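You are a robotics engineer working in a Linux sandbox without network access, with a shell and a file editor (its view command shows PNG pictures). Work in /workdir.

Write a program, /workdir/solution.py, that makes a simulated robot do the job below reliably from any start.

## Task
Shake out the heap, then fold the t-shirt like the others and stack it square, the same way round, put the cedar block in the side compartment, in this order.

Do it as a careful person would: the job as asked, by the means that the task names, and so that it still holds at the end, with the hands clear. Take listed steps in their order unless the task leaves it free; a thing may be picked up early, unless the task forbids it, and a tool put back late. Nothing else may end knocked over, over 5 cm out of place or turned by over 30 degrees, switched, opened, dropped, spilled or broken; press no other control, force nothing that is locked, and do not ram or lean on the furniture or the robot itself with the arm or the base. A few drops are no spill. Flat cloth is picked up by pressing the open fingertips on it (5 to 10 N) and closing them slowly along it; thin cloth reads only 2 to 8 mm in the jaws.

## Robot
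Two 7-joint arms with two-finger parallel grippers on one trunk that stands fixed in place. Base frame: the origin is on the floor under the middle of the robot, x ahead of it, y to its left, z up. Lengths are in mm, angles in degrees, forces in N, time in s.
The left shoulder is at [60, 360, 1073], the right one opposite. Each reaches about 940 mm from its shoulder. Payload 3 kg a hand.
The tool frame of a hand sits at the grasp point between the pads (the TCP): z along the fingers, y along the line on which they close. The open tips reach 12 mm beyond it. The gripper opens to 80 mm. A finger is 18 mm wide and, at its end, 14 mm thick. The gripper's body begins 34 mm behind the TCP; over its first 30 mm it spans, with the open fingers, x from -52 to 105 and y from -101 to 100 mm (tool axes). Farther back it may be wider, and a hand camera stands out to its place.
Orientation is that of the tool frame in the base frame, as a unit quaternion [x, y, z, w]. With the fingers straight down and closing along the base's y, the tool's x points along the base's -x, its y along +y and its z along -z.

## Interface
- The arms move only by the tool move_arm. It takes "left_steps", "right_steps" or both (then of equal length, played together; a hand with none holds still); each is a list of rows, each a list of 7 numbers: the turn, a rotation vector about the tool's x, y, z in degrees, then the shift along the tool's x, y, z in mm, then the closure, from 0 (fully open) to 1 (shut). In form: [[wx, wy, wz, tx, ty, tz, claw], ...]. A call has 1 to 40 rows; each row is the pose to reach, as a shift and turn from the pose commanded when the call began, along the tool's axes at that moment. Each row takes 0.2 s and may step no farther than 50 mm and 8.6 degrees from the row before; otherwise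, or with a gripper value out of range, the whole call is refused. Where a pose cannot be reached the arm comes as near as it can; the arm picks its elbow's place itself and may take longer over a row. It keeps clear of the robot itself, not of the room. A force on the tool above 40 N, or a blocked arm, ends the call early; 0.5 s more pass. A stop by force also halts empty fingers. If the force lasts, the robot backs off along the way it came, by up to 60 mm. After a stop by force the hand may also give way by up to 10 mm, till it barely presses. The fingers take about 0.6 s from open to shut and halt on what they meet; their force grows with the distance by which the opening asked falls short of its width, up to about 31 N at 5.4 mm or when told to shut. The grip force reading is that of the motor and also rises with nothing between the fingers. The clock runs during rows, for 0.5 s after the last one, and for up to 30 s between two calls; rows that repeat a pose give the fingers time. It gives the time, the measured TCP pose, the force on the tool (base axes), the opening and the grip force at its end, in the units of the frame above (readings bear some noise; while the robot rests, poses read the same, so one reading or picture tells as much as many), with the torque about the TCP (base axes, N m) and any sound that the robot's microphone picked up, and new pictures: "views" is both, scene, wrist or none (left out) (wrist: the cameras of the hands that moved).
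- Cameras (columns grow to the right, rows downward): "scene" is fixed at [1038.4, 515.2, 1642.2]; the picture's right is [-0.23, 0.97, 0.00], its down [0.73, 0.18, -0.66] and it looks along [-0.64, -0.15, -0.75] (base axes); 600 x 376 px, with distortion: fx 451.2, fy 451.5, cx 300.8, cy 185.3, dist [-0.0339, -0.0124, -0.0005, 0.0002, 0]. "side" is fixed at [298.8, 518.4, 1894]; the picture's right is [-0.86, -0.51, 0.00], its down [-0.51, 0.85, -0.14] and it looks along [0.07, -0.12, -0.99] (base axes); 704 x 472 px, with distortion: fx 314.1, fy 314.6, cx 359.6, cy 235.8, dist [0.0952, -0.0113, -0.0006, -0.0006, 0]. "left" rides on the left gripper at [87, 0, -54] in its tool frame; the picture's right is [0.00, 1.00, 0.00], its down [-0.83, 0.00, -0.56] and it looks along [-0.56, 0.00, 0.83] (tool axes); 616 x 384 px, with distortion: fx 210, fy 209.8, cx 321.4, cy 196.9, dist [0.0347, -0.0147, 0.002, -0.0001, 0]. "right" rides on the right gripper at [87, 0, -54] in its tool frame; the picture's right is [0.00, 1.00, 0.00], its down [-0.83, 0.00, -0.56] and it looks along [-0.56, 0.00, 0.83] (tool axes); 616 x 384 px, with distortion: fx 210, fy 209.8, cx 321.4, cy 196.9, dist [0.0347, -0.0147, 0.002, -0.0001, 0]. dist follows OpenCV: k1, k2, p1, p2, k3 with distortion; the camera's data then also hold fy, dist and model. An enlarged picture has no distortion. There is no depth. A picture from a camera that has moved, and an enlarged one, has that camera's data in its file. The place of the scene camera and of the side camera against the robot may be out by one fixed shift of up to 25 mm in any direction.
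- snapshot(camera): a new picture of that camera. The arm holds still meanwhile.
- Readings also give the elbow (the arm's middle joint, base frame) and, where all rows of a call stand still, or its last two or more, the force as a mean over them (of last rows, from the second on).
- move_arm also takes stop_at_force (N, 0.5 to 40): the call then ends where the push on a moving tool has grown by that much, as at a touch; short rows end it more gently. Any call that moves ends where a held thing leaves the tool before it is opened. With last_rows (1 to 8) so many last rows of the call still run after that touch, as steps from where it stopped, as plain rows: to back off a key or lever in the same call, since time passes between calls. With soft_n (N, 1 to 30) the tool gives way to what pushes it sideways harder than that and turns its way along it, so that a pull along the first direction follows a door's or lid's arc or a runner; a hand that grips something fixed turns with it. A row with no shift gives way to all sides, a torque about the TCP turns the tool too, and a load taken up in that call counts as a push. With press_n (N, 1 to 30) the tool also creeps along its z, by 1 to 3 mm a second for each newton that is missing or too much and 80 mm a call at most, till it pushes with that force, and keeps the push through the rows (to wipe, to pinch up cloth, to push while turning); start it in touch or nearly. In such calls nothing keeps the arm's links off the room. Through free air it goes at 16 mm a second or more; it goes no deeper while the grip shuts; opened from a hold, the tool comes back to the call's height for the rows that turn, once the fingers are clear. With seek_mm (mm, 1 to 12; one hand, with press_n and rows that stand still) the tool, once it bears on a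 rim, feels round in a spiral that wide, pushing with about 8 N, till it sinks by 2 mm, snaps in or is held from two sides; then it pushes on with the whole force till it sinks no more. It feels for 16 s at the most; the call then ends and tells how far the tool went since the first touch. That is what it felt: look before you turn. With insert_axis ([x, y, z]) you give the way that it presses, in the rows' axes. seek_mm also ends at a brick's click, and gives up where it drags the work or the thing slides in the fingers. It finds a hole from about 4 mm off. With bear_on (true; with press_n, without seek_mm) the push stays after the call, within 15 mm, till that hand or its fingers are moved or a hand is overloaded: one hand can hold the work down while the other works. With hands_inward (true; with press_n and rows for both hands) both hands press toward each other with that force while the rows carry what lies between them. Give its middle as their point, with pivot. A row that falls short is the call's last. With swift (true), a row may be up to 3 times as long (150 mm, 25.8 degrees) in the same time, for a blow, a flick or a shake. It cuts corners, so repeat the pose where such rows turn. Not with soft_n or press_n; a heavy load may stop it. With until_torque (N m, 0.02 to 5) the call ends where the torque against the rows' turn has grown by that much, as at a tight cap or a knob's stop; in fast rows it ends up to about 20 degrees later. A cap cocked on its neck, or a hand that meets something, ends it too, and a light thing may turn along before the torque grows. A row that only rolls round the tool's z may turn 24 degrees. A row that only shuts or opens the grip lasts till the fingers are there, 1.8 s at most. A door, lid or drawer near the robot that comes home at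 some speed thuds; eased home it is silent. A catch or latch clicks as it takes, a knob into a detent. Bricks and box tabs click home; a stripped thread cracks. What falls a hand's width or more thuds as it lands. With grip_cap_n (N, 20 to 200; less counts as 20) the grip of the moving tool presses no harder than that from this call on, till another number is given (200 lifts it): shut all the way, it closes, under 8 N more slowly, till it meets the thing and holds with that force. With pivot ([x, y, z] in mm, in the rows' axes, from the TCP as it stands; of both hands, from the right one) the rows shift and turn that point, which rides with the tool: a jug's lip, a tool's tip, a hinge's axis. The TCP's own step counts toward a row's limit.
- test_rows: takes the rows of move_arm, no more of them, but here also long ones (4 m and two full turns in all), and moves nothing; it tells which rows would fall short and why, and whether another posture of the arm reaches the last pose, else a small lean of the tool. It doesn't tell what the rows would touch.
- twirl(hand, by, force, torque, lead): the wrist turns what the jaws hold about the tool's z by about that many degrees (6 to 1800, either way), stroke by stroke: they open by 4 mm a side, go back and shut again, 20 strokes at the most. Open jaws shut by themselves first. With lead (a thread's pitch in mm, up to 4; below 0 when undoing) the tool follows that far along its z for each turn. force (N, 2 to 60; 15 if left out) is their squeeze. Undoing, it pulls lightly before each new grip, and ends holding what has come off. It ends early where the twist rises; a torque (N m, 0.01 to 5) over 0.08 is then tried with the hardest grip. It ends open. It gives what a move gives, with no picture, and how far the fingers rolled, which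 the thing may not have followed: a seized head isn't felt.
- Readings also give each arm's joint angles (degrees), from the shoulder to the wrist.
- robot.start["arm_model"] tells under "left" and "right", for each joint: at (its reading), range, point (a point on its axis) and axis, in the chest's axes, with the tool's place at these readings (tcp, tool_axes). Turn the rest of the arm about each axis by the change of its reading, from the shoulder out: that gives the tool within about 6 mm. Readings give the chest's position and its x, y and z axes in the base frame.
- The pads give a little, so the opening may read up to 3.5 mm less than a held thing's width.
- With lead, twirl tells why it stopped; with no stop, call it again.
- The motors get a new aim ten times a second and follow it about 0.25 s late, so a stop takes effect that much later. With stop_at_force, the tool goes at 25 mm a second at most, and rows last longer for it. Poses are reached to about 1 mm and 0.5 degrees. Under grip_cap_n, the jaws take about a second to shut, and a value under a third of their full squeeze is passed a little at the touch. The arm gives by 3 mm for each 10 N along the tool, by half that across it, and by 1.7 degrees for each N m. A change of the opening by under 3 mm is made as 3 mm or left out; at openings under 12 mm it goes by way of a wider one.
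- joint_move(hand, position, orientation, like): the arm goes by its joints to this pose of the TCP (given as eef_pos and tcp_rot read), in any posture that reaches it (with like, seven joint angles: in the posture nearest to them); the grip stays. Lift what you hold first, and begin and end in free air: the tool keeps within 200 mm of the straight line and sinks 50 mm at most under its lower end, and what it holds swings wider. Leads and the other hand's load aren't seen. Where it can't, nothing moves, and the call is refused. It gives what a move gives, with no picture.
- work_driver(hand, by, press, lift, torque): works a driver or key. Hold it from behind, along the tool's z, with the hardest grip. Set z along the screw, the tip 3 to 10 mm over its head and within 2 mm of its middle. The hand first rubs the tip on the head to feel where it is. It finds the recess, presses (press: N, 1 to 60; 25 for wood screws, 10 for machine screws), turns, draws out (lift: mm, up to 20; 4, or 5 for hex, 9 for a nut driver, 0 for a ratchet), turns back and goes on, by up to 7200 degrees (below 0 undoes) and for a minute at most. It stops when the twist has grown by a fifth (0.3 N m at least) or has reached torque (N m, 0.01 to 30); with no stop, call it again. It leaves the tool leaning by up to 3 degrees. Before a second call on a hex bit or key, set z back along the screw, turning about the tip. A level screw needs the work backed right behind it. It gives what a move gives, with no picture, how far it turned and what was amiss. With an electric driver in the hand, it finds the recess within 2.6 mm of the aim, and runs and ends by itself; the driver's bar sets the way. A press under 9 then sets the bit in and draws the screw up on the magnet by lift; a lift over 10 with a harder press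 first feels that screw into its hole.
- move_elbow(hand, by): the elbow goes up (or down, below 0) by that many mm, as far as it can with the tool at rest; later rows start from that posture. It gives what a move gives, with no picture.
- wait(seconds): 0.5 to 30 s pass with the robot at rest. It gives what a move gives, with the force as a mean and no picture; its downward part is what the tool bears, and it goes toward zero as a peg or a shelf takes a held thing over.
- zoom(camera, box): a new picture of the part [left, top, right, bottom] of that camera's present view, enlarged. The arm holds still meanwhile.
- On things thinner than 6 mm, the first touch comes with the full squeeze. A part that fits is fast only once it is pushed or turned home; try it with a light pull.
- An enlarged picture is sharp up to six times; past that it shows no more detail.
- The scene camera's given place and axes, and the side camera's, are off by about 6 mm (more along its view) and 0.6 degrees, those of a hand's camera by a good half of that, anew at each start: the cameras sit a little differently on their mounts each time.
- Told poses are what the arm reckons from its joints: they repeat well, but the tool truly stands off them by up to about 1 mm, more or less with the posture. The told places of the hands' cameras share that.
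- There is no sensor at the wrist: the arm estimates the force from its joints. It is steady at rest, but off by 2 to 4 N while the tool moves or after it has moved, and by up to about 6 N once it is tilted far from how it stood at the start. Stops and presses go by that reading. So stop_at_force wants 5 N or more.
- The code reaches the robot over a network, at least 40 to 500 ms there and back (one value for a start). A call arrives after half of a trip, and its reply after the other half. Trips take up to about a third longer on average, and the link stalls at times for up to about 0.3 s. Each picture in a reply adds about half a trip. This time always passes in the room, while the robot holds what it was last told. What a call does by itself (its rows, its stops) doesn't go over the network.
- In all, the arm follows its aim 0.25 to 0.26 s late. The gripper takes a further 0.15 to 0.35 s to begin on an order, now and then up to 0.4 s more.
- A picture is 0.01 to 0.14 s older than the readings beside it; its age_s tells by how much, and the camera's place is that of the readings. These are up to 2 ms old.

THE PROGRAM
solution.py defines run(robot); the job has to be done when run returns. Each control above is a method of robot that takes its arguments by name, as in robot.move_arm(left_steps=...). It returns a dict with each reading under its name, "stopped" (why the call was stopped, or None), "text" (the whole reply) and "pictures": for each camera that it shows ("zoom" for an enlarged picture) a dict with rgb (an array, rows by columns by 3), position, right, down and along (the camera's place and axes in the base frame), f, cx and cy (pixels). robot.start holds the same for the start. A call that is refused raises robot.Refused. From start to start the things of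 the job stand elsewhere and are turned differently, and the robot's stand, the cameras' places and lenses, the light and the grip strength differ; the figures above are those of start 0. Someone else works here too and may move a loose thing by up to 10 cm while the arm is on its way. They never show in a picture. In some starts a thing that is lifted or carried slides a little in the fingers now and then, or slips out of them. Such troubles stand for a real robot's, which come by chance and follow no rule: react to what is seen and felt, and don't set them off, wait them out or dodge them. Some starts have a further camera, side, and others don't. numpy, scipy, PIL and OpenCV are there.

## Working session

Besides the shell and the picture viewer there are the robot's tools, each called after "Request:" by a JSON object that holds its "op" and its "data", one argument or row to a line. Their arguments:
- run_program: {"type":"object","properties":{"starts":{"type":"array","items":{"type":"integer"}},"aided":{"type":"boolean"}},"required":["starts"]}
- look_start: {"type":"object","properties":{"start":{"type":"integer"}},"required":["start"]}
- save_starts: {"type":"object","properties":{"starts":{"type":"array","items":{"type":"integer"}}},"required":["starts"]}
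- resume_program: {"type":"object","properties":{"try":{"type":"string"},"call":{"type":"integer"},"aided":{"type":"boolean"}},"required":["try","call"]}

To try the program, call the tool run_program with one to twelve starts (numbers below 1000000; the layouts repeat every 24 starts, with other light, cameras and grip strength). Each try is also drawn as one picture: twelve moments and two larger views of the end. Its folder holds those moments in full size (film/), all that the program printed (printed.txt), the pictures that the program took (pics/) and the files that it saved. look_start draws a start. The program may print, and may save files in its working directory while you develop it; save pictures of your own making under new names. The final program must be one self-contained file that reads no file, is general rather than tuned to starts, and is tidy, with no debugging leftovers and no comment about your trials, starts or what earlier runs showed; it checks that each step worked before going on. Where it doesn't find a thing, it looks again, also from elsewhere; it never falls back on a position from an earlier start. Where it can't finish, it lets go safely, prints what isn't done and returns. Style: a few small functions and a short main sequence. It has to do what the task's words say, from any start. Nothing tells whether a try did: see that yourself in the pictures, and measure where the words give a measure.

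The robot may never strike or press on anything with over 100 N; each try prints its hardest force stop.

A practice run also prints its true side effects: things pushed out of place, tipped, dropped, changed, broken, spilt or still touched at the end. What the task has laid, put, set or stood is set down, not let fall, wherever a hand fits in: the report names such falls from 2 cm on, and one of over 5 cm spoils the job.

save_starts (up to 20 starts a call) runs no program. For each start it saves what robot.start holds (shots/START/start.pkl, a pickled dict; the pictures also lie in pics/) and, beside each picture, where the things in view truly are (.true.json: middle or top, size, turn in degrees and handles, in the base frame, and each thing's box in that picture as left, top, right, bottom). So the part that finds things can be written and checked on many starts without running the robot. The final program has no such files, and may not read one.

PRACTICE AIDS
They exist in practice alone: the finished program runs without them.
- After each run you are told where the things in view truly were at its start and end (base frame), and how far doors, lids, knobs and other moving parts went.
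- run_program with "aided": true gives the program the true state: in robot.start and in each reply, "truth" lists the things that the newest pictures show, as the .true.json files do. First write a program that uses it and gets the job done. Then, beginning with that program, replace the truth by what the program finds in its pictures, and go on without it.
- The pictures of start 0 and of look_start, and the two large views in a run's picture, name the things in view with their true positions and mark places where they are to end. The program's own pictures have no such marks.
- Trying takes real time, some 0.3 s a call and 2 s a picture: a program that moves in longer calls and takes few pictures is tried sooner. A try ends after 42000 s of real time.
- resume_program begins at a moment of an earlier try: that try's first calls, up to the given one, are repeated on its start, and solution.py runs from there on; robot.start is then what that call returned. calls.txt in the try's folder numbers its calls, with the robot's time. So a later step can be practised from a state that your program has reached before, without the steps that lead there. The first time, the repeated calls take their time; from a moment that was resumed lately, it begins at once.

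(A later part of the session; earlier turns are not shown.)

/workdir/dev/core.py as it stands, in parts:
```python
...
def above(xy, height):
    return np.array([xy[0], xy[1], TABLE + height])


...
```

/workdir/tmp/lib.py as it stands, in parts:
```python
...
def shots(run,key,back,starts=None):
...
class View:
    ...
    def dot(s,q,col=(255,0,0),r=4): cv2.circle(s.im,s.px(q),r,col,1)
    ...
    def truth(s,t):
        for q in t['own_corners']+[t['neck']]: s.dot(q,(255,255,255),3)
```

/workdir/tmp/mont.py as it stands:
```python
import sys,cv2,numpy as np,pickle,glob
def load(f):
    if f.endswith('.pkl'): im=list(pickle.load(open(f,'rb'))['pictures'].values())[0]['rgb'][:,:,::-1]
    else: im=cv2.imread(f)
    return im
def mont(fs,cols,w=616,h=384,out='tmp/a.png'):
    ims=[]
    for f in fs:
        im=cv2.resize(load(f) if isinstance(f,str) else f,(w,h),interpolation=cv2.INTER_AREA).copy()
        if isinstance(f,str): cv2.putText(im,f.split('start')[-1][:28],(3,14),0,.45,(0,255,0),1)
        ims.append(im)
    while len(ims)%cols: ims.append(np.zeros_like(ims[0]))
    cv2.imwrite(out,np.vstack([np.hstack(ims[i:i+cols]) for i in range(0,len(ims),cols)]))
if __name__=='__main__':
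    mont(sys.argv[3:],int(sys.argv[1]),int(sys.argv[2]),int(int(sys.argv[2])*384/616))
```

View /workdir/tmp/a.png

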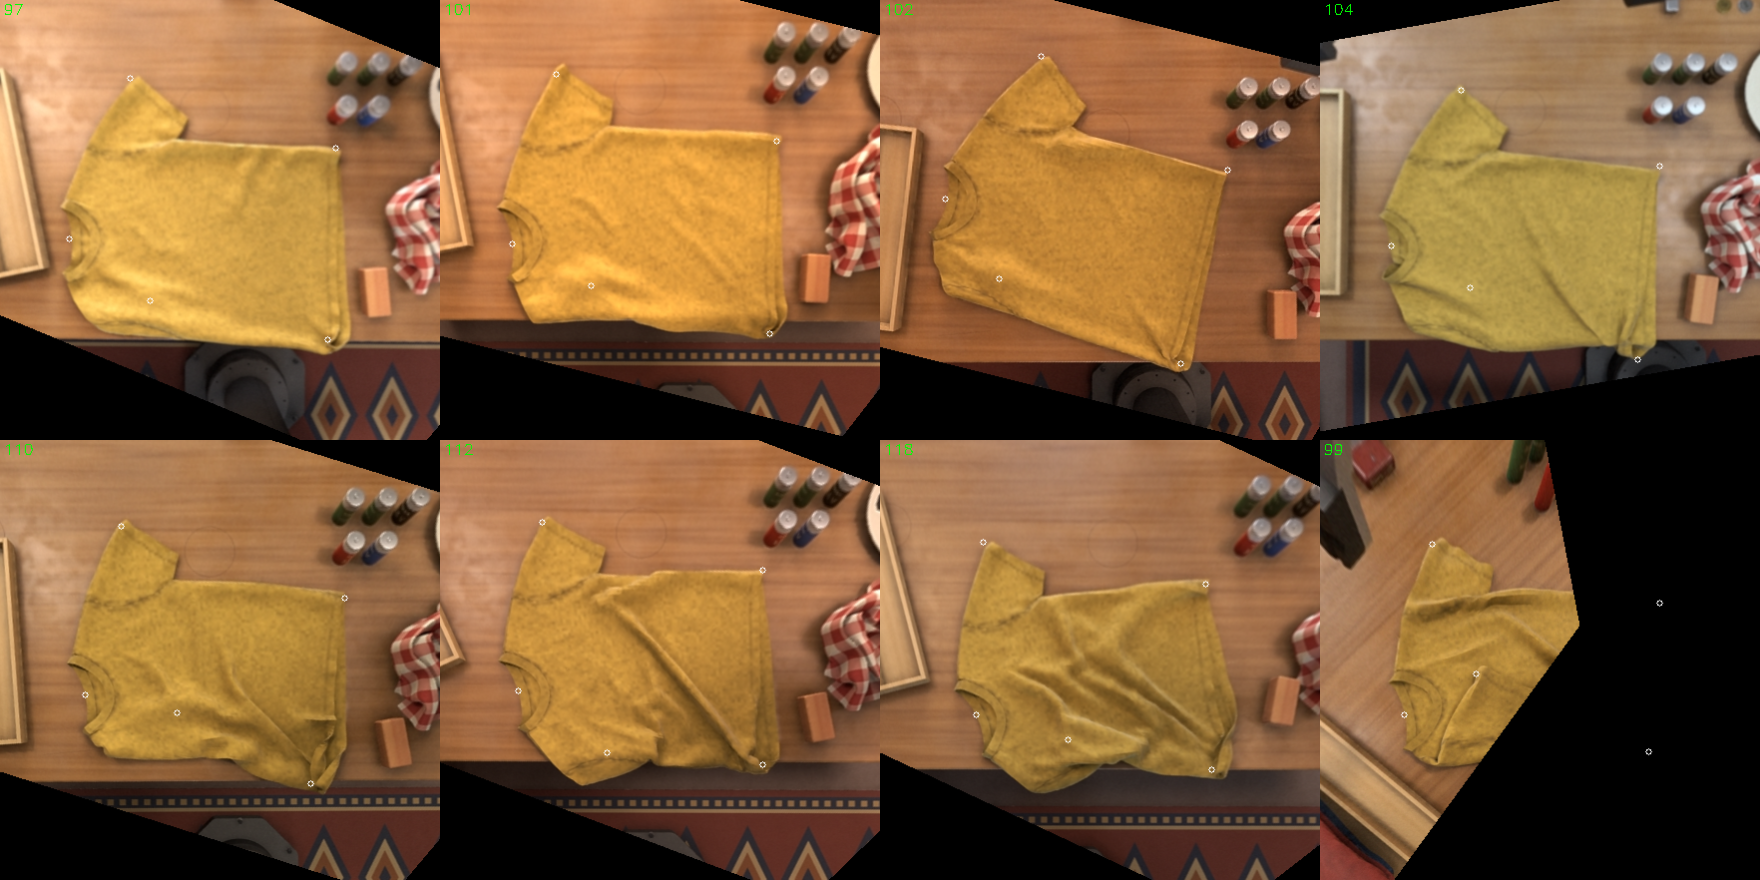

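```bash
cd /workdir && for n in 97 101 102 104 110 112 118; do echo == $n; awk '/^flat/{exit} 1' runs/014_start$n/log.txt | tail -22 | grep -E '^(tip|site|taut)|zoom|\) (8|2|1|3|4) L.*R\[|\) 8 L' | sed -E 's/ j\[[^]]*\]//g' | cut -c1-170 | head -12; done
```

```text
== 97
tip left [630.1 166.4] [631.6 154.5]
  #51 t=120.9 (3855) 8 L[632 154 798] F[-1  1  5] o2.0 
site [783.3 101.7 168.3] [ 40 105 257  26  64 103 108 157  38]
  #53 t=126.3 (4004) 3 L[ 640  272 1257] F[-1 -2  0] o2.0 R[ 583    2 1258] F[ 0 -1 -1] o3.1 
  #54 t=130.5 (4086) 3 L[ 655  340 1256] F[ 0 -3 -2] o2.0 R[ 570  -66 1257] F[ 0  4 -1] o3.1 stopped in row 3 (left hand): the force on the tool changed by as much as was
taut 292 415
  #55 t=131.6 (4109) 1 L[ 653  338 1257] F[ 1 -1 -1] o2.0 R[ 572  -63 1256] F[2 3 1] o3.1 
  #56 t=134.0 (4160) 8 L[ 652  338 1258] F[ 0 -1 -2] o2.0 R[ 571  -63 1257] F[1 3 0] o3.1 
  #61 zoom left [[402, -27, 787], [685, -43, 793], [790, 267, 784], [456, 236, 781]] [549 358 782] 0.85 805.0
  #62 zoom left [[402, -27, 787], [685, -43, 793], [790, 267, 784], [456, 236, 781]] [549 358 782] 0.85 805.0
== 101
  #48 zoom left [[748, -86, 891], [865, 113, 782], [829, 304, 825], [592, 89, 781]] [739 294 782] 0.49 902.0
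tip left [653.8 223.3] [663.3 216.4]
  #51 t=124.2 (3649) 8 L[664 215 795] F[ 0 -1  6] o2.2 
site [913.9 169.  172.1] [ 35  21 255  34  44 211  71 135  20]
  #54 t=134.1 (3868) 2 L[ 769  397 1256] F[ 0 -4  0] o2.2 R[ 710  -11 1257] F[0 5 0] o3.1 stopped in row 2 (left hand): the force on the tool changed by as much as was as
taut 331 412
  #55 t=135.2 (3885) 1 L[ 768  394 1258] F[ 1 -4  0] o2.2 R[ 713   -9 1258] F[-1  4  0] o3.1 
  #56 t=138.1 (3943) 8 L[ 768  393 1257] F[-1 -4 -1] o2.0 R[ 713   -9 1256] F[-1  3  1] o3.1 
  #61 zoom left [[537, 17, 787], [824, 2, 793], [923, 334, 790], [605, 281, 781]] [668 399 782] 0.84 803.0
  #62 zoom left [[537, 17, 787], [824, 2, 793], [923, 334, 790], [605, 281, 781]] [668 399 782] 0.84 803.0
== 102
  #48 zoom left [[476, -10, 891], [568, 194, 794], [829, 185, 793], [442, 229, 781]] [685 306 783] 0.49 906.0
tip left [565.3 299.5] [569.1 288.8]
  #51 t=124.2 (3945) 8 L[570 288 794] F[-1 -1  8] o2.3 
site [806.  150.7 158. ] [ 96 164 201  35  67 178 178 193  41]
  #53 t=130.3 (4076) 4 L[ 702  363 1256] F[ 1 -1  0] o2.2 R[ 584   69 1258] F[ 0  1 -2] o2.2 
  #54 t=133.6 (4146) 2 L[ 722  408 1256] F[ 0 -4  0] o2.2 R[ 566   24 1256] F[ 1  4 -1] o2.2 stopped in row 2 (right hand): the force on the tool changed by as much as wa
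taut 333 415
  #55 t=134.6 (4162) 1 L[ 720  405 1258] F[-1 -2  0] o2.2 R[ 568   27 1257] F[ 0  3 -2] o2.2 
  #56 t=137.2 (4216) 8 L[ 718  406 1258] F[-1 -3 -1] o2.2 R[ 567   26 1258] F[0 2 0] o2.2 
  #61 zoom left [[398, 94, 788], [690, 25, 784], [861, 305, 781], [527, 369, 781]] [647 449 783] 0.87 803.0
  #62 zoom left [[398, 94, 788], [690, 25, 784], [861, 305, 781], [527, 369, 781]] [647 449 783] 0.87 802.0
== 104
tip left [589.4 487. ] [593.4 475.4]
  #51 t=101.5 (3223) 8 L[595 477 796] F[-2  0  6] o2.1 
site [780.1 401.  164.1] [110  33 116  26  53 202 131  30  31]
  #54 t=110.5 (3488) 3 L[ 669  643 1258] F[-2 -6 -1] o2.1 R[ 556  252 1257] F[1 6 2] o2.8 stopped in row 3 (right hand): the force on the tool changed by as much as was a
taut 304 407
  #55 t=111.5 (3509) 1 L[ 665  642 1257] F[-1 -4 -1] o2.1 R[ 558  256 1257] F[1 3 0] o2.8 
  #56 t=113.9 (3564) 8 L[ 665  642 1257] F[ 0 -3  0] o2.1 R[ 558  256 1259] F[0 4 0] o2.8 
  #61 zoom left [[399, 305, 786], [658, 250, 786], [771, 549, 789], [474, 535, 781]] [538 654 782] 0.82 804.0
  #62 zoom left [[398, 306, 786], [658, 250, 786], [771, 549, 789], [474, 535, 781]] [538 654 782] 0.82 804.0
== 110
  #51 t=121.3 (3516) 8 L[646 188 795] F[ 1 -2  4] o0.0 
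  #54 t=127.4 (3662) 8 L[645 188 795] F[-1 -1  8] o1.4 
site [ 884.5  125.8 -191.6] [ 51  75 253  31  54 203 108 179  31]
  #56 t=133.8 (3798) 4 L[ 744  312 1258] F[1 0 1] o1.3 R[ 682   10 1258] F[ 1 -3 -1] o2.9 
  #57 t=137.2 (3866) 2 L[ 755  360 1257] F[-1 -6  0] o1.3 R[ 671  -38 1256] F[1 1 2] o3.1 stopped in row 2 (right hand): the force on the tool changed by as much as was a
taut 324 407
  #58 t=138.3 (3882) 1 L[ 752  357 1257] F[ 0 -4  1] o1.3 R[ 674  -35 1258] F[0 1 0] o3.0 
  #59 t=141.2 (3948) 8 L[ 752  356 1257] F[ 0 -4  2] o1.3 R[ 674  -36 1259] F[ 0  2 -1] o3.0 
  #64 zoom left [[489, 2, 784], [775, -42, 785], [885, 295, 788], [604, 210, 781]] [631 348 782] 0.77 810.0
  #65 zoom left [[489, 2, 784], [775, -42, 785], [885, 295, 788], [604, 210, 781]] [631 348 782] 0.77 810.0
== 112
  #48 zoom left [[746, -159, 885], [744, 33, 790], [903, 225, 784], [612, 42, 781]] [821 184 782] 0.46 900.0
tip left [693.5 132.8] [700.1 123.8]
  #51 t=102.0 (3218) 8 L[702 123 795] F[-1 -1  5] o2.8 
site [908.8  95.1 175.2] [ 47  42 265  31  51 203  56 181  27]
  #53 t=107.0 (3343) 4 L[ 747  257 1257] F[-2  0 -2] o2.4 R[ 722  -37 1258] F[ 2  1 -1] o2.4 
  #54 t=110.3 (3434) 2 L[ 752  308 1257] F[-3 -4 -2] o2.4 R[ 716  -90 1257] F[ 0  5 -2] o2.4 stopped in row 2 (left hand): the force on the tool changed by as much as was
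taut 309 399
  #55 t=111.1 (3462) 1 L[ 751  305 1257] F[-2 -6  0] o2.4 R[ 718  -86 1257] F[ 0  3 -1] o2.4 
  #56 t=113.7 (3542) 8 L[ 750  306 1257] F[-1 -4 -2] o2.4 R[ 718  -86 1257] F[ 1  3 -2] o2.4 
  #61 zoom left [[540, -67, 787], [839, -72, 790], [911, 259, 784], [564, 162, 781]] [657 295 782] 0.81 808.0
  #62 zoom left [[540, -67, 787], [839, -72, 790], [911, 259, 784], [564, 162, 781]] [657 295 782] 0.81 808.0
== 118
  #51 t=113.7 (3452) 8 L[668  32 795] F[-1 -2  6] o0.0 
  #54 t=124.6 (3747) 8 L[668  32 795] F[-2  0  8] o1.9 
site [910.8  46.6 178.5] [ 51  42 307  31  68 202  48 200  38]
  #57 t=134.5 (3954) 2 L[ 741  261 1258] F[-3 -6  0] o1.9 R[ 730 -159 1257] F[0 6 0] o3.3 stopped in row 2 (right hand): the force on the tool changed by as much as was a
taut 326 420
  #58 t=135.4 (3972) 1 L[ 742  257 1257] F[-3 -4  2] o1.9 R[ 731 -156 1256] F[ 1  3 -2] o3.3 
  #59 t=138.2 (4036) 8 L[ 741  257 1257] F[-2 -3  0] o1.9 R[ 731 -156 1256] F[ 0  3 -2] o3.3 
  #64 zoom left [[543, -150, 792], [824, -130, 796], [887, 205, 786], [589, 77, 781]] [627 216 782] 0.77 816.0
  #65 zoom left [[543, -150, 792], [824, -130, 796], [887, 205, 786], [589, 77, 781]] [627 216 782] 0.77 816.0
```

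```bash
cd /workdir && cat > tmp/q1.py <<'E'
from lib import *
ims=[]
for n in (97,101,102,104,110,112,118):
    L=list(shots('014','tip left',1,[n]))
    name,pic,t,l=L[1]; p=np.array(re.findall(r'-?\d+\.?\d*',l),float)
    v=View(pic,above(p[2:4]+[40,-60],5),260,440,name); v.truth(t); v.dot(p[2:4],(0,0,255)); ims.append(v.im)
mont(ims,4,440,440)
E
python3 tmp/q1.py
```

```text
(no output)
```

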